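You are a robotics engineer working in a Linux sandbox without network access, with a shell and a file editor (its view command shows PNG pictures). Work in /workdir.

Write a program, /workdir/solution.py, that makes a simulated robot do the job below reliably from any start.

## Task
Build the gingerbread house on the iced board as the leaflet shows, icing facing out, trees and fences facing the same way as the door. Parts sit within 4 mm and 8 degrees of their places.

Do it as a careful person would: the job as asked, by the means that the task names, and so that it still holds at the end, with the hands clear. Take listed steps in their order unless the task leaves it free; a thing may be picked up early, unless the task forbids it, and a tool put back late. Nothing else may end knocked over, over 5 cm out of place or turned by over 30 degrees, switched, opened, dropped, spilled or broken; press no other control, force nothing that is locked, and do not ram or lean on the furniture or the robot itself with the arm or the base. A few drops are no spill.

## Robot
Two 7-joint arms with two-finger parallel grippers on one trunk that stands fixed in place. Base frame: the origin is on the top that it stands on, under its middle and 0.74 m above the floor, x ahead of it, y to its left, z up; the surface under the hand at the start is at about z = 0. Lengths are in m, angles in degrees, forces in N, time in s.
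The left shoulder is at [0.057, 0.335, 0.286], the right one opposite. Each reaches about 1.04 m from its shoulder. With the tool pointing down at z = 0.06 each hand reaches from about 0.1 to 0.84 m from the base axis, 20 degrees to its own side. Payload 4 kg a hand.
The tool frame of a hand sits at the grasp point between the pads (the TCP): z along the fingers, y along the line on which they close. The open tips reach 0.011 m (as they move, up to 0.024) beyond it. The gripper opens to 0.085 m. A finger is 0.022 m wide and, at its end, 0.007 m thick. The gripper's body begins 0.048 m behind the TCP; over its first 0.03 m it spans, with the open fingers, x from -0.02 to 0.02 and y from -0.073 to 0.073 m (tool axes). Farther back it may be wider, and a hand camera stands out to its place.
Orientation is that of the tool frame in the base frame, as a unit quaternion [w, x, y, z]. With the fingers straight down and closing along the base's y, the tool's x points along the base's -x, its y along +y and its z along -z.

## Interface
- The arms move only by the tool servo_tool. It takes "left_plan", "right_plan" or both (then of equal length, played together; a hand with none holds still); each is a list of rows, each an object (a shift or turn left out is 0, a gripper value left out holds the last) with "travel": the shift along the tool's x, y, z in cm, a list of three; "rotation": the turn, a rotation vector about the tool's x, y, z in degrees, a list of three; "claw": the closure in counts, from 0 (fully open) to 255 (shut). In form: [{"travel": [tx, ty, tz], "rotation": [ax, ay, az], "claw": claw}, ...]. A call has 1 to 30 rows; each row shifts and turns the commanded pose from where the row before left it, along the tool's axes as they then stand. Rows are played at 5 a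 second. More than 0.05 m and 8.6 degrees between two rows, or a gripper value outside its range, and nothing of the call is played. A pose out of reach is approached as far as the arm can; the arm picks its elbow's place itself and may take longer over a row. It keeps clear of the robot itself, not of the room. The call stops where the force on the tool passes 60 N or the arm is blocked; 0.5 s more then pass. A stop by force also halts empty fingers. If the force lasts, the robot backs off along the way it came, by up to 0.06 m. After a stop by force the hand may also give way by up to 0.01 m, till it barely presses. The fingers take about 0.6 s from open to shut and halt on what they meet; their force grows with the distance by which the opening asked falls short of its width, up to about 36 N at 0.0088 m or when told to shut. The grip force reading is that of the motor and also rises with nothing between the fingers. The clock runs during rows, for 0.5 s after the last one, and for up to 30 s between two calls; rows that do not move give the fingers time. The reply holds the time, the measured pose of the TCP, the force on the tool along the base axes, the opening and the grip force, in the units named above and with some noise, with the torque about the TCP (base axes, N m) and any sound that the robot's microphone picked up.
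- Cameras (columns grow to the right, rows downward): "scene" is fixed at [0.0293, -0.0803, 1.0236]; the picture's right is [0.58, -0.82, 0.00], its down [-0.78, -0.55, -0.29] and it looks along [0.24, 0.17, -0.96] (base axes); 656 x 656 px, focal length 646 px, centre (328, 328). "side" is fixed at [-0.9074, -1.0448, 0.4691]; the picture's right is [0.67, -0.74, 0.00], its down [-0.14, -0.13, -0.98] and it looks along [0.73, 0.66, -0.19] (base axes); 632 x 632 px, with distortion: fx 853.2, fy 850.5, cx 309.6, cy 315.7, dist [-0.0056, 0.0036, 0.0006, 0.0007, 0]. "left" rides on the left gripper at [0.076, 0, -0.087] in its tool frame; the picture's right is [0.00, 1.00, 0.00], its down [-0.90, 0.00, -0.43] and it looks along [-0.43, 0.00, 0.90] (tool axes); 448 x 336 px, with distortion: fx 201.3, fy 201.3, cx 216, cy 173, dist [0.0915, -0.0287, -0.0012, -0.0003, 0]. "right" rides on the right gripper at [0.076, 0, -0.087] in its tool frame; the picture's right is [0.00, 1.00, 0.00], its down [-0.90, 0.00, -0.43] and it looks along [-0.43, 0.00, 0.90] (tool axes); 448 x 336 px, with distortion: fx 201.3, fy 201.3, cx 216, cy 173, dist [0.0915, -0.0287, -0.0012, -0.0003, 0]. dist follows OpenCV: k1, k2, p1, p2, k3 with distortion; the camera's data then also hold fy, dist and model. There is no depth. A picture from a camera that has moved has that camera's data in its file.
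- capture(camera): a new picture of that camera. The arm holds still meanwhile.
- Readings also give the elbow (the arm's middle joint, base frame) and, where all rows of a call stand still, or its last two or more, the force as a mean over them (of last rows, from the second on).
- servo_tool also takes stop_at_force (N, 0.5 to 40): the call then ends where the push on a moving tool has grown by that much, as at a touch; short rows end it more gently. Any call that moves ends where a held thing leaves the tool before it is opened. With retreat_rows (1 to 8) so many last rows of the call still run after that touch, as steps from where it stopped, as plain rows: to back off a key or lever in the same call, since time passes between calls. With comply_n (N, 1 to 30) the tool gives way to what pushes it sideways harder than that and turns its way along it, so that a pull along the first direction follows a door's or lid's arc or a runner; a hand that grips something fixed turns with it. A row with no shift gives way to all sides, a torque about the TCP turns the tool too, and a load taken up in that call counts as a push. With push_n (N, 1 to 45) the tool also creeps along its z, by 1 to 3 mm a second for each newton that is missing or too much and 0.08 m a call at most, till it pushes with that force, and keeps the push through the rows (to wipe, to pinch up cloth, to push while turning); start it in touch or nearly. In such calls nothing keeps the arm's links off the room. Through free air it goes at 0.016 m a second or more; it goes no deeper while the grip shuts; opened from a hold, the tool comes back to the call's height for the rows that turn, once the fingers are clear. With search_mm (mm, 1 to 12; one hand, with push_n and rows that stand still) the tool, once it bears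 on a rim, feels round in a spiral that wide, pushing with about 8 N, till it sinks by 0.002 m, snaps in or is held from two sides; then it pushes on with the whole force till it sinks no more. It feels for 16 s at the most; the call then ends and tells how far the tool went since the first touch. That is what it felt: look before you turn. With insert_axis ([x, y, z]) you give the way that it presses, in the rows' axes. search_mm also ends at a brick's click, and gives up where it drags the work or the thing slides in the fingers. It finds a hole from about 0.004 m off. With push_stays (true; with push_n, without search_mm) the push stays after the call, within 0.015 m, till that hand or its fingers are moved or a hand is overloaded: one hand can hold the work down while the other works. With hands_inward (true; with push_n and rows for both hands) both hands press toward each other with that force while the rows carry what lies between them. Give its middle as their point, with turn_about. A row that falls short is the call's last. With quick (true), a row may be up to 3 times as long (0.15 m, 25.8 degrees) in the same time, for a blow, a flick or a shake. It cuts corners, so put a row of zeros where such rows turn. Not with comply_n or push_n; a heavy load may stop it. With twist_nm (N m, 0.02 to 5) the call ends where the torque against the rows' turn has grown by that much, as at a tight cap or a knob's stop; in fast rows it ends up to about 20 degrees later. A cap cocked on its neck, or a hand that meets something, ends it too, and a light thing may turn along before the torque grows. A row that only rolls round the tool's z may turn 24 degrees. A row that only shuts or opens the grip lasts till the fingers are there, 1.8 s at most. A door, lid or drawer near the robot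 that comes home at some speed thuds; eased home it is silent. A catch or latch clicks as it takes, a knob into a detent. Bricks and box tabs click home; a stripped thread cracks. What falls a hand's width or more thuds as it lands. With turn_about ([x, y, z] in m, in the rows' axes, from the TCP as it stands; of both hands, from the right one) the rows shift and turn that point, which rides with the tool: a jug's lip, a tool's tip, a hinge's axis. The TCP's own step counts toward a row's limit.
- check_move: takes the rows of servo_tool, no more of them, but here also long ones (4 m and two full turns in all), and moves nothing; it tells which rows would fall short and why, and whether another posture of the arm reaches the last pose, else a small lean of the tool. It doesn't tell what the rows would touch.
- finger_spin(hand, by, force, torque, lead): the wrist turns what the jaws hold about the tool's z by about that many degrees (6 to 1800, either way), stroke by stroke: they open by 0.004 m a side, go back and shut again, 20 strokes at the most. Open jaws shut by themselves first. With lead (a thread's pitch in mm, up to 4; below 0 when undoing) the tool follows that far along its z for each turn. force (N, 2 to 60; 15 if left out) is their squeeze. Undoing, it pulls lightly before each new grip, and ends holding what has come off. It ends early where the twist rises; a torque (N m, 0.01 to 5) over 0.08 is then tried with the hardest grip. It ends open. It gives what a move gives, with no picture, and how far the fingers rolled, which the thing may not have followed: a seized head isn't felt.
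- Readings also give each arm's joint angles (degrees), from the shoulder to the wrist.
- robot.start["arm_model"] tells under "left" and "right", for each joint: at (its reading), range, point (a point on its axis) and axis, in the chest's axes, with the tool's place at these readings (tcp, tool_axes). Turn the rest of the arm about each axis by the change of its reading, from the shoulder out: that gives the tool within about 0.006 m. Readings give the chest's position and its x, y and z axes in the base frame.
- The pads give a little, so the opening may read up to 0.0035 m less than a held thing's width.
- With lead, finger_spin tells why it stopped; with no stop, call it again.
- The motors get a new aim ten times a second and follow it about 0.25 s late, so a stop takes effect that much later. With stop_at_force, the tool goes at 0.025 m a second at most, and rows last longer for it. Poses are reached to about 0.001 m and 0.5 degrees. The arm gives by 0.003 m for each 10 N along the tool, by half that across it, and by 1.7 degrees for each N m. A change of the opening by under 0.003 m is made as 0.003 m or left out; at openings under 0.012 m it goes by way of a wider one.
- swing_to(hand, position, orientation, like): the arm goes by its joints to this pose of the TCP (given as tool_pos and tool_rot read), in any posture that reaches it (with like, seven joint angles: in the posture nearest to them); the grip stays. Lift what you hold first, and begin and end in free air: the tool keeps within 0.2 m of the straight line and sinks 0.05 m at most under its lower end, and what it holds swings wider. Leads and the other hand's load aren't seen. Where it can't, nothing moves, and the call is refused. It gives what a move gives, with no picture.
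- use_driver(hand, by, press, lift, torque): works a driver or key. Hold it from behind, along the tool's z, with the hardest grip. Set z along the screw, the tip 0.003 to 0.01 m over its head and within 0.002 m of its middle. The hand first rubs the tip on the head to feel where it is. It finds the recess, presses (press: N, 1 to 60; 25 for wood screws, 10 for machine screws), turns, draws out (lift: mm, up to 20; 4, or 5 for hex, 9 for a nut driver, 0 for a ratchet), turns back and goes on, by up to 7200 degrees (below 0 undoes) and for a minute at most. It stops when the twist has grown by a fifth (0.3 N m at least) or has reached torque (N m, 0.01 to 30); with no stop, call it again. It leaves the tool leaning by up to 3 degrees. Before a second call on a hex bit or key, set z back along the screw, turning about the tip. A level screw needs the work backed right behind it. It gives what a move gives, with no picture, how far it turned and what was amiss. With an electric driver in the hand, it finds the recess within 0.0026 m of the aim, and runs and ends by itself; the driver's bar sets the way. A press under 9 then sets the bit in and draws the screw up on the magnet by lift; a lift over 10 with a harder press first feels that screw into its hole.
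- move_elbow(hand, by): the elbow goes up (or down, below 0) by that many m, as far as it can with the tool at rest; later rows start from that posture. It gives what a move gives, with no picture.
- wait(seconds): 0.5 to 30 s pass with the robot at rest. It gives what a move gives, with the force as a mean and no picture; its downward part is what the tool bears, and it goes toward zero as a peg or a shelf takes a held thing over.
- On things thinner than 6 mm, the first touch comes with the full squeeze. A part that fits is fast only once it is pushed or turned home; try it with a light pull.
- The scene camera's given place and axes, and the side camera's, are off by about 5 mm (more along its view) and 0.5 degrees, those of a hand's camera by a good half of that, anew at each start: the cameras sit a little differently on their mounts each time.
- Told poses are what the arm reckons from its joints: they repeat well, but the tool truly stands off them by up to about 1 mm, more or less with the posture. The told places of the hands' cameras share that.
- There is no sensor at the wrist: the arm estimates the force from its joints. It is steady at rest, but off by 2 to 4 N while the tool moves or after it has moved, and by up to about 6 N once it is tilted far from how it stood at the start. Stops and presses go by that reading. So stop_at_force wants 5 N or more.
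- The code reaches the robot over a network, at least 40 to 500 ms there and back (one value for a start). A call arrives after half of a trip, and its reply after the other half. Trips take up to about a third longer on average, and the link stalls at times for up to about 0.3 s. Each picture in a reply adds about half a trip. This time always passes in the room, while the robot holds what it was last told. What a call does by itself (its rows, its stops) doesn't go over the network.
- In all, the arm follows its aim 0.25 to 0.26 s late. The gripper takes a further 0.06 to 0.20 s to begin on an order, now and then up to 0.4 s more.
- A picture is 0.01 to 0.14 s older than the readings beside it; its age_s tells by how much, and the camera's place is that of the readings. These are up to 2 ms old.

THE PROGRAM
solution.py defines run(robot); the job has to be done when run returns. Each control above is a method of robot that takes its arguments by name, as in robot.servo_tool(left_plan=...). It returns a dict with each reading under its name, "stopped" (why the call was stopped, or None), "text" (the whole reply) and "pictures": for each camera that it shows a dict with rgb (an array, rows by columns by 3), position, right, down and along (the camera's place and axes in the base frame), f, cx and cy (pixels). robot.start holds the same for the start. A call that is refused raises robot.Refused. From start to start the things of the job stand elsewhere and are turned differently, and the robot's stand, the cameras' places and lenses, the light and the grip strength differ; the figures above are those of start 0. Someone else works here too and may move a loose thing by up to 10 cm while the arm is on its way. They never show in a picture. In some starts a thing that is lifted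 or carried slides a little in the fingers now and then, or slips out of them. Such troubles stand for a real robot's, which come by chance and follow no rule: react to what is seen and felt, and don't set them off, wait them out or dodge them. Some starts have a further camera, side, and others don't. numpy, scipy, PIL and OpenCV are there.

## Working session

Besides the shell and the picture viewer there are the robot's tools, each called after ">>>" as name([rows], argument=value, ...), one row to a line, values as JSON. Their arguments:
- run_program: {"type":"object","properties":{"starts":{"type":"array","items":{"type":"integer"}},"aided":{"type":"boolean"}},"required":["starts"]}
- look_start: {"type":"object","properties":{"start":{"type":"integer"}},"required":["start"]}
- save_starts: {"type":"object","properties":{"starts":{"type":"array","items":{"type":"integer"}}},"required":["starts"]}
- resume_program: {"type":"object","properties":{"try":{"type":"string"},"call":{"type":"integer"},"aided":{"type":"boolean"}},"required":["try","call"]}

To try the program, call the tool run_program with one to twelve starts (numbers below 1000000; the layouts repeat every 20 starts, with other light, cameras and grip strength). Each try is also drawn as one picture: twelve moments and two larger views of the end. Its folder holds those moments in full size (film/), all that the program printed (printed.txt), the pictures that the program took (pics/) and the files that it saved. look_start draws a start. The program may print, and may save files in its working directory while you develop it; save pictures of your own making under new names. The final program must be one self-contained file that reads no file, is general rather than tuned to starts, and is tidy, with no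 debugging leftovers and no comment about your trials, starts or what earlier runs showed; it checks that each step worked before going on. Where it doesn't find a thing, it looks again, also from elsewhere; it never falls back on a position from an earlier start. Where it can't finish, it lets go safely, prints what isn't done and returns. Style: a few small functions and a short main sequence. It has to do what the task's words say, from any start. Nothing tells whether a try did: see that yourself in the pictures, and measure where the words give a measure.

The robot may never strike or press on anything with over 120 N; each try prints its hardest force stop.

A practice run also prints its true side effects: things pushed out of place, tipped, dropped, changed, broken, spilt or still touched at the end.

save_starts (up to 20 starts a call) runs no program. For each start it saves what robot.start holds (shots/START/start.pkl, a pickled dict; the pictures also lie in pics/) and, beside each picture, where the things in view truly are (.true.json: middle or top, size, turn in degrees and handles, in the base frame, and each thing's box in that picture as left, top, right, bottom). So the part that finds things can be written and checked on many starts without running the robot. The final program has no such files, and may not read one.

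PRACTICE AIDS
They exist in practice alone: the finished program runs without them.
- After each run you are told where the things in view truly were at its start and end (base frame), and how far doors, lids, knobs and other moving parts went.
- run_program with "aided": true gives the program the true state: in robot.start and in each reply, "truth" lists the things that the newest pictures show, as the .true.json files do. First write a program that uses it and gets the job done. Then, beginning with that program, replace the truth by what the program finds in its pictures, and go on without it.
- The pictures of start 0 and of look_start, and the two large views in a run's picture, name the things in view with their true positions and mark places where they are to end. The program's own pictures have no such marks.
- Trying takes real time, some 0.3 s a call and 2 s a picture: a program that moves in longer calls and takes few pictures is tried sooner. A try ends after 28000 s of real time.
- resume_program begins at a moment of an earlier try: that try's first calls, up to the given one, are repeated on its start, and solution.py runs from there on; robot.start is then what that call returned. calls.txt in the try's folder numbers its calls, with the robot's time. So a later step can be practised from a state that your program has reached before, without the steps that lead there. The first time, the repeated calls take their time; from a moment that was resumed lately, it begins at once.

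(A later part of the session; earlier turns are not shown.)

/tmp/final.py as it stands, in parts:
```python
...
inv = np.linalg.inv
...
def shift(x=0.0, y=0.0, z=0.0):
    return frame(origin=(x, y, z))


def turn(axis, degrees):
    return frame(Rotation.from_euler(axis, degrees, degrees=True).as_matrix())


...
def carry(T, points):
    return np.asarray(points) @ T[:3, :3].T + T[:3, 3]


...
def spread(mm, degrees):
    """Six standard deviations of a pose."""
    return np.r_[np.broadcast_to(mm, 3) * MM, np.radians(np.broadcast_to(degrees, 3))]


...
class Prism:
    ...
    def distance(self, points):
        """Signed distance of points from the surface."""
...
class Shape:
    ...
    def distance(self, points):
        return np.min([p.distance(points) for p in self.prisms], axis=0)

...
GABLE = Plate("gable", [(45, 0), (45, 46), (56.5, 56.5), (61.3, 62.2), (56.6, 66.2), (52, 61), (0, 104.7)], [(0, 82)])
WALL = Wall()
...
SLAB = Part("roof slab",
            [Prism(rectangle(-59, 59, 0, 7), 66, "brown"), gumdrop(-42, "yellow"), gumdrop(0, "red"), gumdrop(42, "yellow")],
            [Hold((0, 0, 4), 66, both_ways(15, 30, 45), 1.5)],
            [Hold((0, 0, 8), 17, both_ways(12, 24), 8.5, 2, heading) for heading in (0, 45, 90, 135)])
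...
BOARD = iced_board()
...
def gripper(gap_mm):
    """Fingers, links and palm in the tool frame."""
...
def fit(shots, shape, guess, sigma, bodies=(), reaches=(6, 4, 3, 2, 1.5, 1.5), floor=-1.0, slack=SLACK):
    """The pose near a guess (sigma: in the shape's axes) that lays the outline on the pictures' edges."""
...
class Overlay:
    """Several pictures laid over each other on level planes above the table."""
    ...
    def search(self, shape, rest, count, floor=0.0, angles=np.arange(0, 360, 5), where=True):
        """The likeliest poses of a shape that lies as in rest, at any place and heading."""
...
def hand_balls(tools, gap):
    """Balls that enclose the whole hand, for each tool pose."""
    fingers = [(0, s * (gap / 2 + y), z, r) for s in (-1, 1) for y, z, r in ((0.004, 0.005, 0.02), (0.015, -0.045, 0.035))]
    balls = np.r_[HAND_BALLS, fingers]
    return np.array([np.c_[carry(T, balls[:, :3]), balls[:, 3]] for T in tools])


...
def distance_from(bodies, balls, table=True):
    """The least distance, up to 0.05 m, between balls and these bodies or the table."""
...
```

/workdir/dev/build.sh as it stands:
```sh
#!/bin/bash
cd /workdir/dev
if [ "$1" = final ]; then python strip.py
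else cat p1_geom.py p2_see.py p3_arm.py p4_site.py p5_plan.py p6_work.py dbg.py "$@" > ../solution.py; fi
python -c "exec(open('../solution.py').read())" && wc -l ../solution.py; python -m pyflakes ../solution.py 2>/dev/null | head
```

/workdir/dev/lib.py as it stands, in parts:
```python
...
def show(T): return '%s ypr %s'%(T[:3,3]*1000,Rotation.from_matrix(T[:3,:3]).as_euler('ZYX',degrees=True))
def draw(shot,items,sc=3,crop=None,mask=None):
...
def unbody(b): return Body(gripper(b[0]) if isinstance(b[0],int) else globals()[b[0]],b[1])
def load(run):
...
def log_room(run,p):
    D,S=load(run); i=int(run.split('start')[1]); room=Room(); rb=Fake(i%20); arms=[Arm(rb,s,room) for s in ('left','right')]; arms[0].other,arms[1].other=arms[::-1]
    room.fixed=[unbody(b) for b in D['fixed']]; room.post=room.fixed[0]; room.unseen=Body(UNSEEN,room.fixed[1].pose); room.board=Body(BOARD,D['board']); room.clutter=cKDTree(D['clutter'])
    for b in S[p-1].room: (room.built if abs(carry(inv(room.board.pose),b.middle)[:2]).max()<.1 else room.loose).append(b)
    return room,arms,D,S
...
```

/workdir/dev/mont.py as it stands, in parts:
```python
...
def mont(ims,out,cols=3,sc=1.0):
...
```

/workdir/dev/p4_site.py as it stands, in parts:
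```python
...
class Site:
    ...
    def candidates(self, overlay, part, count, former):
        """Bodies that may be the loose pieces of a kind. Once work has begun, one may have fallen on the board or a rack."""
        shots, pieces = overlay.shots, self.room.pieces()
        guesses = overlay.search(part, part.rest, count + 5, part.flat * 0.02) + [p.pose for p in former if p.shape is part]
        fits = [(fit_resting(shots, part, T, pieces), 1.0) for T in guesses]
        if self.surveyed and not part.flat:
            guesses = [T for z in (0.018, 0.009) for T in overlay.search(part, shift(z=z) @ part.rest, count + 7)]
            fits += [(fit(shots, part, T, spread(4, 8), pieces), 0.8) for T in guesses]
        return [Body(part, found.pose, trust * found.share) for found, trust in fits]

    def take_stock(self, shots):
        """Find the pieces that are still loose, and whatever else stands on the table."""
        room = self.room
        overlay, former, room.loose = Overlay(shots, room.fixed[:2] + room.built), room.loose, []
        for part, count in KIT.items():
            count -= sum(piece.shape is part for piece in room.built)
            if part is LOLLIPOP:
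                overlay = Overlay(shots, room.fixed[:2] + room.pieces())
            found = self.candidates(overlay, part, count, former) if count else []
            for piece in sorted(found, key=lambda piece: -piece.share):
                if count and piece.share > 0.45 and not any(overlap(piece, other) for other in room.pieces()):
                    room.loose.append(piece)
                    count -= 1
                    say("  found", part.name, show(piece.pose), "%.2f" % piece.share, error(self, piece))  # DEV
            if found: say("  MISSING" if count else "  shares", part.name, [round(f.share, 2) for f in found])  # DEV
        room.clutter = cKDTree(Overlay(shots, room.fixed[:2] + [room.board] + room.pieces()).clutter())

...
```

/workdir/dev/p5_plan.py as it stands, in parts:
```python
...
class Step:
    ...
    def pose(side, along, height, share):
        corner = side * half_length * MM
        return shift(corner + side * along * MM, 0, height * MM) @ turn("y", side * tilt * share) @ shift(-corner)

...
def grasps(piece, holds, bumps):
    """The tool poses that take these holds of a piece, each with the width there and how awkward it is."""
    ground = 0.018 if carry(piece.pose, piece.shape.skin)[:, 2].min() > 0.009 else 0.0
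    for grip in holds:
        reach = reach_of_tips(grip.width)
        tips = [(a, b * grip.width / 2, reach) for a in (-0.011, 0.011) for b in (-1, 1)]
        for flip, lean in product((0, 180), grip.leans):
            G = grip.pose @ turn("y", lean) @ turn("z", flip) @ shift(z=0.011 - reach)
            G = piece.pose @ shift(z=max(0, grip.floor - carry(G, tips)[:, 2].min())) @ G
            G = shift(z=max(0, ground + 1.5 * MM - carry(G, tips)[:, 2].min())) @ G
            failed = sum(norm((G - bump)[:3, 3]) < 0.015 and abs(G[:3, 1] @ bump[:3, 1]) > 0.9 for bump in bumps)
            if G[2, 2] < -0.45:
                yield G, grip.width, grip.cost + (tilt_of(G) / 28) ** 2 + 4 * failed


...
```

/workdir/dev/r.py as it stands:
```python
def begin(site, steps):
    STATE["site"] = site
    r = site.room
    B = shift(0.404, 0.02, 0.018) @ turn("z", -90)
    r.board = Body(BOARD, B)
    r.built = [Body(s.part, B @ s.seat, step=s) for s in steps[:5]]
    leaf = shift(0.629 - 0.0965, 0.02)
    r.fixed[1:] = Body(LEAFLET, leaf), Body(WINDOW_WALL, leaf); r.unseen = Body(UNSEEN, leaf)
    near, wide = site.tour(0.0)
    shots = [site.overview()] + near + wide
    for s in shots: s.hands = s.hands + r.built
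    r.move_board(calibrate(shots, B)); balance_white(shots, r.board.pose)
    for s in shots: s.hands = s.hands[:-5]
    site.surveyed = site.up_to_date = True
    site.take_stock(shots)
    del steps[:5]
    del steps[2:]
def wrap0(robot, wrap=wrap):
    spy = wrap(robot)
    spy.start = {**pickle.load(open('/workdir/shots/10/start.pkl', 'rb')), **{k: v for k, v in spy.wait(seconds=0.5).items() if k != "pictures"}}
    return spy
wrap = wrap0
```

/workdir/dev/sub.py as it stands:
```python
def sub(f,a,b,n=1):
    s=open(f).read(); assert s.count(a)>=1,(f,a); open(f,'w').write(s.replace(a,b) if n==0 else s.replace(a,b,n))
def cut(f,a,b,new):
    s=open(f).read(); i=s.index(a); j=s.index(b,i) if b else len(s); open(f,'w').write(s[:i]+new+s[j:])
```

```bash
cd /workdir/runs; grep -vE 'pinch|  board' 046_start90/say.txt | cut -c1-200 | head -70
```

```text
1258 #42 p15   MISSING roof slab [np.float64(0.15), np.float64(0.1), np.float64(0.09), np.float64(0.13), np.float64(0.08), np.float64(0.08), np.float64(0.31), np.float64(0.1), np.float64(0.13), np.flo
1258 #42 p15   found fence [ 314.8 -244.1    6.5] ypr [-104.6    0.1    0. ] 0.90 err [-0.2  0.8  0.5] tilt 0
1258 #42 p15   found fence [ 340.  -147.8    6.2] ypr [-104.5   -0.     0.1] 0.87 err [-0.1  0.3  0.2] tilt 0
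1258 #42 p15   shares fence [np.float64(0.87), np.float64(0.9), np.float64(0.53), np.float64(0.51), np.float64(0.52), np.float64(0.51), np.float64(0.46)]
1258 #42 p15   found tree [ 385.6 -208.3    5.7] ypr [-104.7    0.     0.1] 0.78 err [-0.5  0.7 -0.5] tilt 0
1258 #42 p15   found tree [ 404.3 -134.7    5.8] ypr [-104.1    0.1    0. ] 0.73 err [-0.7  1.3 -0.4] tilt 0
1258 #42 p15   shares tree [np.float64(0.77), np.float64(0.72), np.float64(0.73), np.float64(0.78), np.float64(0.46), np.float64(0.75), np.float64(0.51)]
1258 #42 p15   found chimney [ 473.9 -338.2   -0.2] ypr [-175.6    0.     0. ] 0.69 err [-1.1  0.8  0.1] tilt 0
1258 #42 p15   shares chimney [np.float64(0.65), np.float64(0.69), np.float64(0.35), np.float64(0.21), np.float64(0.47), np.float64(0.22), np.float64(0.16), np.float64(0.25), np.float64(0.19), np.floa
1258 #42 p15   found lollipop [ 355.5 -324.5    3.4] ypr [-100.    82.1    1.5] 0.96 err [-0.2  1.7  0.1] tilt 82
1258 #42 p15   shares lollipop [np.float64(0.96), np.float64(0.4), np.float64(0.53), np.float64(0.43), np.float64(0.37), np.float64(0.24), np.float64(0.36), np.float64(0.41), np.float64(0.39), np.floa
1258 #42 p15 STEP right roof slab
1258 #42 p15 TROUBLE no right roof slab is to be found
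1344 #83 p30 board [403.7  20.4  18.4] ypr [-90.1   0.   -0.1] 2532/2760
1344 #83 p30   MISSING roof slab [np.float64(0.15), np.float64(0.08), np.float64(0.13), np.float64(0.06), np.float64(0.07), np.float64(0.07), np.float64(0.31), np.float64(0.1), np.float64(0.13), np.fl
1344 #83 p30   found fence [ 314.5 -244.2    6.8] ypr [-104.4    0.1    0. ] 0.93 err [-0.5  0.8  0.8] tilt 0
1344 #83 p30   found fence [ 339.7 -147.7    6.2] ypr [-104.4   -0.     0. ] 0.84 err [-0.3  0.3  0.2] tilt 0
1344 #83 p30   shares fence [np.float64(0.84), np.float64(0.92), np.float64(0.59), np.float64(0.55), np.float64(0.54), np.float64(0.46), np.float64(0.51), np.float64(0.93), np.float64(0.83)]
1344 #83 p30   found tree [ 404.4 -134.8    5.6] ypr [-103.8    0.1    0. ] 0.80 err [-0.7  1.1 -0.6] tilt 0
1344 #83 p30   found tree [ 385.2 -208.     5.7] ypr [78.1 -0.  -0. ] 0.79 err [-0.8  1.  -0.5] tilt 0
1344 #83 p30   shares tree [np.float64(0.79), np.float64(0.8), np.float64(0.78), np.float64(0.6), np.float64(0.79), np.float64(0.38), np.float64(0.35), np.float64(0.79), np.float64(0.8)]
1344 #83 p30   found chimney [ 473.6 -338.    -0.2] ypr [-174.6    0.     0. ] 0.66 err [-1.4  1.   0.1] tilt 0
1344 #83 p30   shares chimney [np.float64(0.63), np.float64(0.66), np.float64(0.35), np.float64(0.28), np.float64(0.36), np.float64(0.19), np.float64(0.65), np.float64(0.14), np.float64(0.23), np.floa
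1344 #83 p30   found lollipop [ 355.1 -324.5    3.7] ypr [-100.    82.1    1.4] 0.96 err [-0.6  1.6  0.3] tilt 82
1344 #83 p30   shares lollipop [np.float64(0.96), np.float64(0.46), np.float64(0.38), np.float64(0.47), np.float64(0.29), np.float64(0.36), np.float64(0.96), np.float64(0.49), np.float64(0.36), np.flo
1344 #83 p30 TROUBLE no right roof slab is to be found
1435 #125 p45 board [403.6  20.4  18.4] ypr [-90.1   0.   -0.1] 2741/3003
1435 #125 p45   MISSING roof slab [np.float64(0.13), np.float64(0.07), np.float64(0.06), np.float64(0.07), np.float64(0.06), np.float64(0.05), np.float64(0.41), np.float64(0.11), np.float64(0.11), np.
1435 #125 p45   found fence [ 314.7 -244.5    6.4] ypr [-104.6    0.1   -0. ] 0.91 err [-0.3  0.4  0.4] tilt 0
1435 #125 p45   found fence [ 339.6 -147.6    6.5] ypr [-104.3   -0.     0. ] 0.81 err [-0.4  0.4  0.5] tilt 0
1435 #125 p45   shares fence [np.float64(0.91), np.float64(0.81), np.float64(0.55), np.float64(0.54), np.float64(0.54), np.float64(0.47), np.float64(0.48), np.float64(0.91), np.float64(0.81)]
1435 #125 p45   found tree [ 385.4 -208.5    5.7] ypr [76.3 -0.1  0. ] 0.76 err [-0.6  0.5 -0.5] tilt 0
1435 #125 p45   found tree [ 404.1 -134.9    5.7] ypr [77.2 -0.1 -0. ] 0.69 err [-0.9  1.1 -0.5] tilt 0
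1435 #125 p45   shares tree [np.float64(0.76), np.float64(0.76), np.float64(0.68), np.float64(0.73), np.float64(0.66), np.float64(0.69), np.float64(0.34), np.float64(0.69), np.float64(0.76)]
1435 #125 p45   found chimney [ 473.8 -337.7   -0.1] ypr [-174.2    0.     0. ] 0.70 err [-1.2  1.3  0.2] tilt 0
1435 #125 p45   shares chimney [np.float64(0.69), np.float64(0.7), np.float64(0.31), np.float64(0.27), np.float64(0.35), np.float64(0.27), np.float64(0.69), np.float64(0.14), np.float64(0.19), np.floa
1435 #125 p45   found lollipop [ 355.3 -325.     3.7] ypr [-100.    82.2    1.6] 0.95 err [-0.4  1.1  0.3] tilt 82
1435 #125 p45   shares lollipop [np.float64(0.94), np.float64(0.43), np.float64(0.38), np.float64(0.35), np.float64(0.43), np.float64(0.42), np.float64(0.95), np.float64(0.38), np.float64(0.45), np.fl
1435 #125 p45 TROUBLE no right roof slab is to be found
1516 #166 p60 board [403.7  20.4  18.4] ypr [-90.1   0.   -0.1] 2577/2798
1516 #166 p60   MISSING roof slab [np.float64(0.15), np.float64(0.1), np.float64(0.07), np.float64(0.12), np.float64(0.09), np.float64(0.17), np.float64(0.37), np.float64(0.1), np.float64(0.08), np.fl
1516 #166 p60   found fence [ 314.7 -244.4    6.7] ypr [-104.4    0.1    0. ] 0.93 err [-0.3  0.6  0.7] tilt 0
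1516 #166 p60   found fence [ 339.9 -147.8    6.2] ypr [-104.4    0.     0. ] 0.85 err [-0.2  0.2  0.2] tilt 0
1516 #166 p60   shares fence [np.float64(0.85), np.float64(0.93), np.float64(0.5), np.float64(0.57), np.float64(0.5), np.float64(0.51), np.float64(0.46), np.float64(0.93), np.float64(0.85)]
1516 #166 p60   found tree [ 404.5 -134.8    5.6] ypr [76.6 -0.2  0. ] 0.77 err [-0.5  1.1 -0.7] tilt 0
1516 #166 p60   found tree [ 385.5 -208.3    5.7] ypr [-103.7    0.1   -0. ] 0.76 err [-0.5  0.6 -0.6] tilt 0
1516 #166 p60   shares tree [np.float64(0.76), np.float64(0.74), np.float64(0.76), np.float64(0.47), np.float64(0.48), np.float64(0.76), np.float64(0.26), np.float64(0.76), np.float64(0.77)]
1516 #166 p60   found chimney [ 473.8 -338.    -0.3] ypr [-174.3    0.     0. ] 0.65 err [-1.2  1.  -0. ] tilt 0
1516 #166 p60   shares chimney [np.float64(0.63), np.float64(0.65), np.float64(0.24), np.float64(0.39), np.float64(0.35), np.float64(0.2), np.float64(0.65), np.float64(0.17), np.float64(0.15), np.floa
1516 #166 p60   found lollipop [ 355.3 -324.7    3.8] ypr [-100.    82.2    1.4] 0.97 err [-0.3  1.4  0.3] tilt 82
1516 #166 p60   shares lollipop [np.float64(0.97), np.float64(0.46), np.float64(0.35), np.float64(0.44), np.float64(0.26), np.float64(0.42), np.float64(0.97), np.float64(0.49), np.float64(0.35), np.fl
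1516 #166 p60 TROUBLE no right roof slab is to be found
1620 #219 p75 board [403.7  20.4  18.5] ypr [-90.1   0.   -0.1] 2481/2681
1620 #219 p75   MISSING roof slab [np.float64(0.15), np.float64(0.07), np.float64(0.1), np.float64(0.06), np.float64(0.08), np.float64(0.1), np.float64(0.3), np.float64(0.1), np.float64(0.1), np.float
1620 #219 p75   found fence [ 314.7 -244.     6.4] ypr [75.4 -0.1  0. ] 0.90 err [-0.3  0.9  0.4] tilt 0
1620 #219 p75   found fence [ 339.6 -147.9    6.2] ypr [75.5  0.  -0. ] 0.79 err [-0.4  0.1  0.2] tilt 0
1620 #219 p75   shares fence [np.float64(0.79), np.float64(0.9), np.float64(0.53), np.float64(0.52), np.float64(0.5), np.float64(0.56), np.float64(0.46), np.float64(0.9), np.float64(0.79)]
1620 #219 p75   found tree [ 385.5 -208.1    5.6] ypr [-103.7    0.2    0. ] 0.76 err [-0.6  0.8 -0.6] tilt 0
1620 #219 p75   found tree [ 404.3 -134.7    5.5] ypr [75.9 -0.3  0. ] 0.69 err [-0.7  1.2 -0.7] tilt 0
1620 #219 p75   shares tree [np.float64(0.75), np.float64(0.68), np.float64(0.75), np.float64(0.67), np.float64(0.73), np.float64(0.68), np.float64(0.2), np.float64(0.69), np.float64(0.76)]
1620 #219 p75   found chimney [ 473.8 -337.7   -0.4] ypr [-174.     0.1    0. ] 0.64 err [-1.3  1.3 -0.1] tilt 0
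1620 #219 p75   shares chimney [np.float64(0.62), np.float64(0.63), np.float64(0.39), np.float64(0.43), np.float64(0.25), np.float64(0.25), np.float64(0.64), np.float64(0.17), np.float64(0.13), np.flo
1620 #219 p75   found lollipop [ 355.4 -324.4    3.7] ypr [-100.    82.3    1.5] 0.95 err [-0.3  1.7  0.3] tilt 82
1620 #219 p75   shares lollipop [np.float64(0.95), np.float64(0.49), np.float64(0.35), np.float64(0.23), np.float64(0.42), np.float64(0.39), np.float64(0.95), np.float64(0.5), np.float64(0.42), np.flo
1620 #219 p75 TROUBLE no right roof slab is to be found
1708 #260 p90 board [403.6  20.3  18.5] ypr [-90.1   0.   -0.1] 2426/2669
1708 #260 p90   MISSING roof slab [np.float64(0.15), np.float64(0.07), np.float64(0.09), np.float64(0.06), np.float64(0.11), np.float64(0.08), np.float64(0.31), np.float64(0.1), np.float64(0.13), np.f
1708 #260 p90   found fence [ 314.6 -244.4    6.8] ypr [75.6 -0.1 -0. ] 0.90 err [-0.4  0.6  0.8] tilt 0
1708 #260 p90   found fence [ 339.7 -147.9    6.2] ypr [-104.6   -0.1    0. ] 0.84 err [-0.4  0.2  0.2] tilt 0
1708 #260 p90   shares fence [np.float64(0.84), np.float64(0.89), np.float64(0.65), np.float64(0.59), np.float64(0.58), np.float64(0.42), np.float64(0.46), np.float64(0.9), np.float64(0.84)]
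```

```bash
cd /workdir/dev; cat > t41.py <<'EOF'
from lib import *
D,S=load('046_start90'); S=S[15:30]
import json
for tilt in (0,):
    T=shift(.436,.121,.030)@turn('z',88+90)@shift(z=-.012)
    f=fit(S,SLAB,T,spread(4,8),[unbody(b) for b in []]); print(show(f.pose),f.met,f.due)
    mont([draw(s,[(SLAB,f.pose)],3,250) for s in S[:7]+S[8:10]],'/workdir/v/a.png',3)
EOF
python t41.py
```

```text
[436.36 117.57  19.84] ypr [178.74   0.49  18.6 ] 626.2251462157318 1728.0941614403864
```

View /workdir/v/a.png

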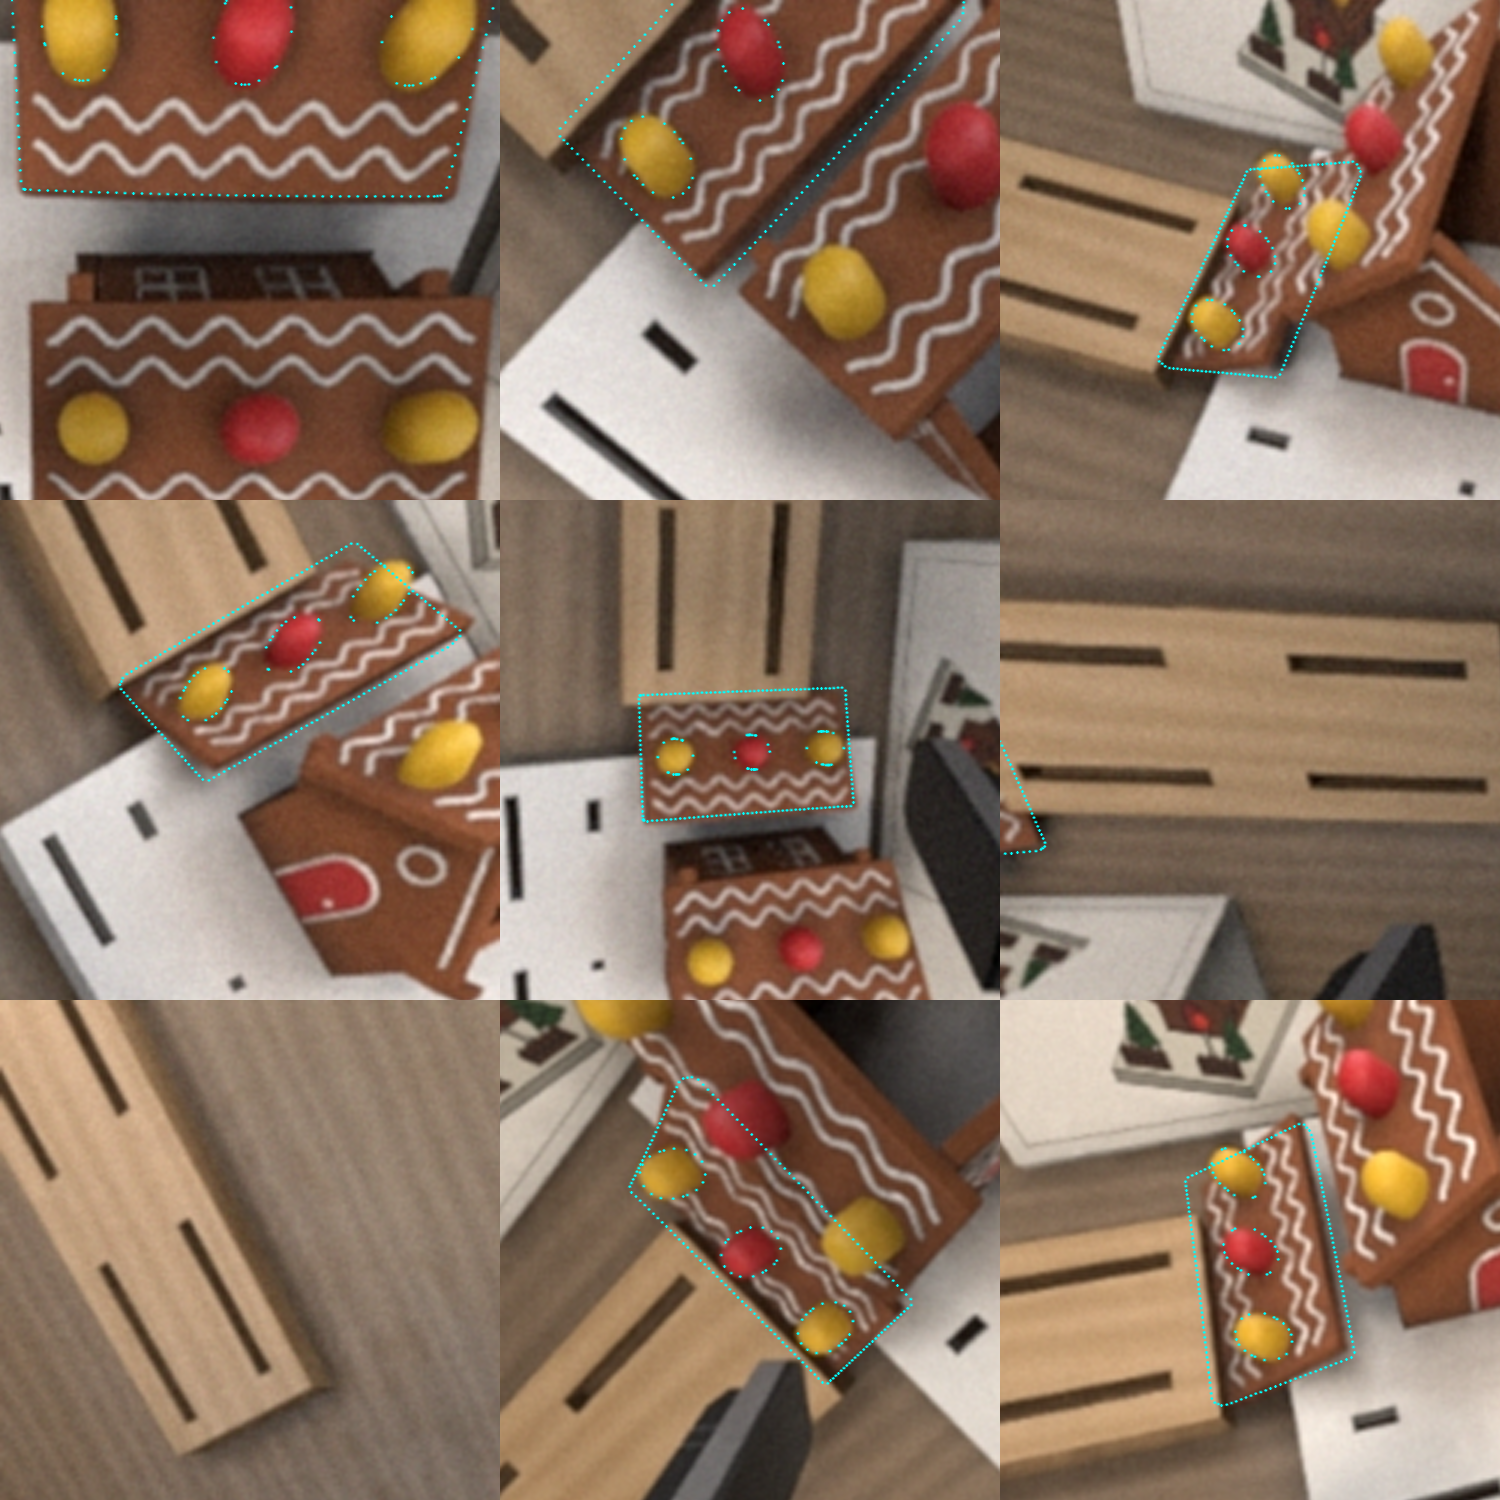

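```bash
cd /workdir/dev; cat > t41.py <<'EOF'
from lib import *
D,SS=load('046_start90')
fixed=[unbody(b) for b in D['fixed']]
for k in (1,2,3):
    S=SS[15*k:15*k+15]; built=[b for b in S[0].room if abs(carry(inv(D['board']),b.middle)[:2]).max()<.1]
    ov=Overlay(S,fixed[:2]+built); t=time.process_time()
    for z,a in ((.018,0),(.012,25),(.012,-25)):
        g=ov.search(SLAB,shift(z=z)@turn('x',a),3)
        fs=[fit(S,SLAB,T,spread(4,8),built,reaches=(9,6,4,3,2,1.5)) for T in g]
        f=max(fs,key=lambda f:f.share); print(z,a,show(f.pose),[round(float(f.share),2) for f in fs],time.process_time()-t)
EOF
python t41.py
```

```text
0.018 0 [436.39 116.92  20.83] ypr [178.76   0.49  25.68] [0.64, 0.12, 0.17] 2.070126762
0.012 25 [436.24 116.38  21.49] ypr [178.67   0.49  26.94] [0.7, 0.11, 0.16] 3.124382302
0.012 -25 [436.24 116.38  21.49] ypr [ -1.33  -0.49 -26.94] [0.7, 0.18, 0.13] 3.8678363239999998
0.018 0 [436.13 116.63  21.29] ypr [ -1.24  -0.25 -25.69] [0.62, 0.14, 0.13] 2.173289810999999
0.012 25 [436.11 116.37  21.59] ypr [178.56   0.36  26.56] [0.66, 0.12, 0.16] 3.3137418149999993
0.012 -25 [436.11 116.37  21.59] ypr [ -1.44  -0.36 -26.56] [0.66, 0.18, 0.16] 4.109640752
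0.018 0 [436.35 116.83  21.23] ypr [ -1.24  -0.43 -26.06] [0.67, 0.12, 0.1] 2.1594148000000004
0.012 25 [436.3  116.52  21.61] ypr [178.68   0.53  26.84] [0.7, 0.18, 0.18] 3.3002196050000006
0.012 -25 [436.3  116.52  21.61] ypr [ -1.32  -0.53 -26.84] [0.7, 0.18, 0.14] 4.066263719
```

```bash
cd /workdir/dev; cat > e22.py <<'EOF'
from sub import *
sub('p4_site.py','''            guesses = [T for z in (0.018, 0.009) for T in overlay.search(part, shift(z=z) @ part.rest, count + 7)]
            fits += [(fit(shots, part, T, spread(4, 8), pieces), 0.8) for T in guesses]
''','''            guesses = [T for z in (0.018, 0.009) for T in overlay.search(part, shift(z=z) @ part.rest, count + 5)]
            fits += [(fit(shots, part, T, spread(6, 15), pieces, (9, 7, 5, 4, 3, 2, 1.5)), 0.8) for T in guesses]
''')
sub('p4_site.py','[round(f.share, 2) for f in found]','np.array([f.share for f in found])')
sub('p5_plan.py','+ 4 * failed','+ 5 * failed ** 2')
EOF
python e22.py; ./build.sh r.py
```

```text
2034 ../solution.py
```

>>> resume_program(try="042_start90", call=620, aided=true)

```text
start 90: the program ran to its end; ended at 1916 s after 338 calls; force stops 0; side effects: gin roof0 broken; gin roof1 broken; picture: runs/047_start90/film.png
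truly, at the start (base frame, m): iced board middle [0.404, 0.02, 0.009], turned -90.0 degrees; door gable middle [0.453, 0.205, 0.059], turned -91.0 degrees; window gable middle [0.456, 0.345, 0.059], turned -91.0 degrees; gingerbread wall middle [0.396, 0.347, 0.038], turned -91.0 degrees; biscuit tree middle [0.405, -0.136, 0.041], turned -104.0 degrees; biscuit fence middle [0.34, -0.148, 0.025], turned -104.0 degrees; gingerbread wall middle [0.393, 0.207, 0.038], turned -91.0 degrees; biscuit tree middle [0.386, -0.209, 0.041], turned -104.0 degrees; biscuit fence middle [0.315, -0.245, 0.025], turned -104.0 degrees; red lollipop middle [0.349, -0.359, 0.008], turned -11.0 degrees; roof slab middle [0.226, 0.352, 0.012], turned -136.0 degrees; roof slab middle [0.134, 0.179, 0.012], turned -106.0 degrees; biscuit chimney middle [0.475, -0.339, 0.019], turned 5.0 degrees; chilled dough log middle [0.415, -0.4, 0.04], turned -90.0 degrees; biscuit rack middle [0.357, -0.204, 0.009], turned -104.0 degrees; clear barrel middle [0.415, -0.49, 0.05], turned -90.0 degrees
truly, at the end (base frame, m): iced board middle [0.404, 0.02, 0.009], turned -90.0 degrees; door gable middle [0.39, 0.019, 0.059], turned -90.0 degrees; window gable middle [0.484, 0.019, 0.059], turned 90.0 degrees; gingerbread wall middle [0.439, -0.021, 0.038], turned 0.0 degrees; biscuit tree middle [0.405, -0.136, 0.041], turned -104.0 degrees; biscuit fence middle [0.34, -0.148, 0.025], turned -104.0 degrees; gingerbread wall middle [0.44, 0.064, 0.038], turned 180.0 degrees; biscuit tree middle [0.386, -0.209, 0.041], turned -104.0 degrees; biscuit fence middle [0.315, -0.245, 0.025], turned -104.0 degrees; red lollipop middle [0.349, -0.359, 0.008], turned -11.0 degrees; roof slab middle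 [-8.45, 8.908, -60.731], turned 90.0 degrees; roof slab middle [-8.45, 9.905, -60.729], turned 87.0 degrees; biscuit chimney middle [0.475, -0.339, 0.019], turned 5.0 degrees; piston rod middle [0.275, -0.49, 0.05], turned -90.0 degrees; white piston middle [0.275, -0.73, 0.014], turned -90.0 degrees; press foot middle [0.365, -0.62, 0.013], turned -90.0 degrees
1295 #51 p17   !! left stopped in row 3 (left hand): the force on the tool changed by as much as was asked; th
right roof slab: the fingers met something beside the roof slab
1408 #103 p34   !! left stopped in row 3 (left hand): the force on the tool changed by as much as was asked; t
right roof slab: the fingers met something beside the roof slab
1545 #161 p51   !! right None ['heard: crash']
right roof slab: the fingers missed the roof slab
1673 #245 p66   MISSING roof slab [0.   0.   0.02 0.04 0.   0.   0.06 0.04 0.   0.   0.   0.   0.   0.   0.04 
right roof slab: no right roof slab is to be found
1786 #293 p81   MISSING roof slab [0.   0.01 0.03 0.   0.   0.   0.   0.04 0.   0.   0.   0.02 0.   0.03 0.01 
right roof slab: no right roof slab is to be found
1891 #335 p96   MISSING roof slab [0.   0.   0.   0.   0.   0.   0.03 0.   0.   0.03 0.   0.07 0.   0.01 0.01 
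right roof slab: no right roof slab is to be found
1916 #338 p96 cpu 163
Not done: right roof slab, chimney
```

```bash
cd /workdir/runs; grep -vE 'pinch|  board|fence|tree|shares|lolli' 047_start90/say.txt | cut -c1-170 | head -80
```

```text
1258 #42 p15   found roof slab [436.2 116.8  21.5] ypr [ -1.1  -0.4 -26.3] 0.51 err [0.2 1.1 2.2] tilt 32
1258 #42 p15   found chimney [ 474.  -338.1   -0.1] ypr [-175.6    0.     0. ] 0.69 err [-1.   0.9  0.1] tilt 0
1258 #42 p15 STEP right roof slab
1281 #45 p16   refit roof slab [ 0.4 -0.4 -0.6] ypr [-0.4 -0.4 -0.1] 142/198 err [0.5 0.5 1.8] tilt 32
1281 #45 p16   PLACED right roof slab 150.4 mm 66.4 deg [  -2.4   49.6 -130.5] ypr [ -0.4  -1.3 -66.4]
1281 #45 p16   plan left cost 11.3 tilt 30 [-3.9  0.  20. ] ypr [180.  15. 180.] [  25.   41.   25.  103.  -48.   65. -148.] [ 67.  58.  13.  61.  22.  88. -59.]
1292 #50 p17   refit roof slab [-0.1 -0.6 -0.3] ypr [-0.1 -0.1 -0.1] 91/144 err [0.2 0.2 2. ] tilt 32
1295 #51 p17   !! left stopped in row 3 (left hand): the force on the tool changed by as much as was asked; the commanded pose now lies on the row's line, as far along as
1295 #51 p17 TROUBLE the fingers met something beside the roof slab
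1368 #95 p32 board [403.8  20.5  18.5] ypr [-90.    0.   -0.1] 2528/2751
1368 #95 p32   found roof slab [436.1 117.8  21.7] ypr [ -1.2  -1.2 -27. ] 0.56 err [-0.   1.2  3.3] tilt 35
1368 #95 p32   found chimney [ 473.9 -338.2   -0.4] ypr [-174.7    0.1    0. ] 0.68 err [-1.1  0.9 -0.1] tilt 0
1395 #98 p33   refit roof slab [ 0.2  0.2 -0.5] ypr [ 0.1  0.4 -0.1] 126/199 err [0.3 1.2 2.8] tilt 35
1395 #98 p33   PLACED right roof slab 151.7 mm 67.1 deg [  -2.6   50.6 -131.3] ypr [ -0.2  -1.6 -67.1]
1395 #98 p33   plan left cost 17.4 tilt 39 [-8.3  0.  19.9] ypr [-180.   30. -180.] [  25.   51.   29.   87.  -44.   86. -151.] [ 69.  54.   3.  76.  41.  79. -74.]
1404 #102 p34   refit roof slab [ 0.4 -0.5 -1.9] ypr [ 0.1  0.5 -0.2] 105/154 err [ 0.6 -0.1  1.6] tilt 35
1408 #103 p34   !! left stopped in row 3 (left hand): the force on the tool changed by as much as was asked; the commanded pose now lies on the row's line, as far along a
1408 #103 p34 TROUBLE the fingers met something beside the roof slab
1486 #148 p49 board [403.6  20.5  18.4] ypr [-90.1   0.   -0.1] 2752/3015
1486 #148 p49   found roof slab [436.  117.8  21.4] ypr [ -1.3  -0.9 -27.6] 0.55 err [-0.   1.3  2.9] tilt 35
1486 #148 p49   found chimney [ 474.  -338.2   -0.2] ypr [-175.    0.    0.] 0.67 err [-1.   0.8  0.1] tilt 0
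1514 #151 p50   refit roof slab [ 0.4 -0.3 -0.4] ypr [-0.1 -0.  -0.1] 126/200 err [0.3 0.9 2.7] tilt 35
1514 #151 p50   PLACED right roof slab 151.7 mm 67.8 deg [  -2.5   50.4 -131.2] ypr [ -0.3  -1.6 -67.8]
1514 #151 p50   plan right cost 2.7 tilt 4 [-9.4  0.  33.9] ypr [ 90.   0. 156.] [53. 51.  2. 67.  2. 64. 36.] [ 52.  41. -13. 102. -13.  17.  42.]
1543 #160 p51   refit roof slab [ 0.1 -0.7 -2.4] ypr [ 0.2  0.5 -0.1] 63/134 err [ 0.3 -0.6  1. ] tilt 35
1545 #161 p51   !! right None ['heard: crash']
1545 #161 p51     [around] [-0.3 -0.5  0.3] ypr [ 0. -0. -0.] F=[0.3, -2.4, 0.1] gap=32.8 grip=0.0
1582 #196 p51     [shut] [-0.4 -0.1  0.1] ypr [ 0. -0. -0.] F=[0.9, -2.0, 1.1] gap=14.7 grip=0.0
1587 #200 p51 TROUBLE the fingers missed the roof slab
1673 #245 p66 board [403.5  20.4  18.5] ypr [-90.    0.   -0.1] 2465/2524
1673 #245 p66   MISSING roof slab [0.   0.   0.02 0.04 0.   0.   0.06 0.04 0.   0.   0.   0.   0.   0.   0.04 0.03 0.01 0.   0.  ]
1673 #245 p66   found chimney [ 473.5 -338.4   -0.4] ypr [-175.1    0.     0. ] 0.69 err [-1.5  0.6 -0.1] tilt 0
1673 #245 p66 TROUBLE no right roof slab is to be found
1786 #293 p81 board [403.5  20.3  18.6] ypr [-90.    0.   -0.1] 2458/2510
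1786 #293 p81   MISSING roof slab [0.   0.01 0.03 0.   0.   0.   0.   0.04 0.   0.   0.   0.02 0.   0.03 0.01 0.02 0.   0.  ]
1786 #293 p81   found chimney [ 473.7 -338.2   -0.5] ypr [-174.6    0.1    0. ] 0.67 err [-1.3  0.8 -0.2] tilt 0
1786 #293 p81 TROUBLE no right roof slab is to be found
1891 #335 p96 board [403.6  20.4  18.6] ypr [-90.    0.   -0.1] 2397/2482
1891 #335 p96   MISSING roof slab [0.   0.   0.   0.   0.   0.   0.03 0.   0.   0.03 0.   0.07 0.   0.01 0.01 0.02 0.   0.07]
1891 #335 p96   found chimney [ 473.4 -338.    -0.5] ypr [-174.9    0.1    0.1] 0.65 err [-1.7  1.  -0.3] tilt 0
1891 #335 p96 TROUBLE no right roof slab is to be found
1916 #338 p96 cpu 163
1916 #338 p96   PLACED door gable 0.0 mm 0.0 deg [ 0. -0.  0.] ypr [0. 0. 0.]
1916 #338 p96   PLACED window gable 0.0 mm 0.0 deg [-0.  0.  0.] ypr [ 0.  0. -0.]
1916 #338 p96   PLACED left wall 0.0 mm 0.0 deg [0. 0. 0.] ypr [0. 0. 0.]
1916 #338 p96   PLACED right wall 0.0 mm 0.0 deg [-0. -0.  0.] ypr [ 0.  0. -0.]
1916 #338 p96   PLACED left roof slab 0.0 mm 0.0 deg [ 0.  0. -0.] ypr [-0.  0.  0.]
```

```bash
cd /workdir/dev; cat > t42.py <<'EOF'
from lib import *
room,arms,D,S=log_room('047_start90',51)
s=S[50]; print(s.tag,[ (b.shape.name,show(b.pose)) for b in s.room if b.shape is SLAB])
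mont([draw(S[k],[(b.shape,b.pose) for b in S[k].room if b.shape is SLAB],1.8) for k in (49,50)]+[draw(S[k],[(BOARD,D['board'])],1.8) for k in (51,52)],'/workdir/v/a.png',2)
tool=s.hands[0].pose; print(show(tool))
piece=[b for b in s.room if b.shape is SLAB and b.pose[2,3]<.05][0]
for dz in np.arange(0,.05,.005):
    T=shift(z=-dz)@tool
    pts=carry(T,gripper(33).skin)
    print('%.3f'%dz,T[2,3].round(3),[(b.shape.name,round(b.shape.distance(carry(inv(b.pose),pts)).min()*1000,1)) for b in s.room if b.shape in (SLAB,GABLE,WALL)], round(distance_from(room.built,hand_balls([T],.033)[0][:-4])*1000,1))
EOF
python t42.py
```

```text
right [('roof slab', '[436.21 117.57  21.26] ypr [ -1.35  -0.97 -27.71]'), ('roof slab', '[438.78  46.2   89.39] ypr [179.94  -0.09  39.97]')]
[436.2 128.9  89. ] ypr [ 88.52   3.8  179.38]
0.000 0.089 [('roof slab', np.float64(27.1)), ('gable', np.float64(38.3)), ('gable', np.float64(39.2)), ('wall', np.float64(50.7)), ('wall', np.float64(133.7)), ('roof slab', np.float64(40.6))] 50.0
0.005 0.084 [('roof slab', np.float64(22.7)), ('gable', np.float64(38.2)), ('gable', np.float64(39.0)), ('wall', np.float64(50.7)), ('wall', np.float64(132.5)), ('roof slab', np.float64(40.9))] 50.0
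0.010 0.079 [('roof slab', np.float64(18.6)), ('gable', np.float64(38.1)), ('gable', np.float64(38.8)), ('wall', np.float64(50.7)), ('wall', np.float64(131.3)), ('roof slab', np.float64(41.2))] 50.0
0.015 0.074 [('roof slab', np.float64(14.9)), ('gable', np.float64(38.4)), ('gable', np.float64(39.1)), ('wall', np.float64(50.7)), ('wall', np.float64(130.3)), ('roof slab', np.float64(40.5))] 50.0
0.020 0.069 [('roof slab', np.float64(11.7)), ('gable', np.float64(37.7)), ('gable', np.float64(39.2)), ('wall', np.float64(49.1)), ('wall', np.float64(129.4)), ('roof slab', np.float64(38.2))] 50.0
0.025 0.064 [('roof slab', np.float64(9.3)), ('gable', np.float64(35.2)), ('gable', np.float64(36.7)), ('wall', np.float64(47.3)), ('wall', np.float64(128.7)), ('roof slab', np.float64(36.3))] 49.0
0.030 0.059 [('roof slab', np.float64(6.5)), ('gable', np.float64(33.3)), ('gable', np.float64(34.8)), ('wall', np.float64(45.9)), ('wall', np.float64(128.2)), ('roof slab', np.float64(35.1))] 44.7
0.035 0.054 [('roof slab', np.float64(2.1)), ('gable', np.float64(32.1)), ('gable', np.float64(33.5)), ('wall', np.float64(45.1)), ('wall', np.float64(127.9)), ('roof slab', np.float64(34.5))] 40.4
0.040 0.049 [('roof slab', np.float64(-2.3)), ('gable', np.float64(31.6)), ('gable', np.float64(32.4)), ('wall', np.float64(44.8)), ('wall', np.float64(126.6)), ('roof slab', np.float64(34.6))] 36.2
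0.045 0.044 [('roof slab', np.float64(-3.5)), ('gable', np.float64(31.3)), ('gable', np.float64(32.0)), ('wall', np.float64(44.8)), ('wall', np.float64(124.6)), ('roof slab', np.float64(35.0))] 32.1
```

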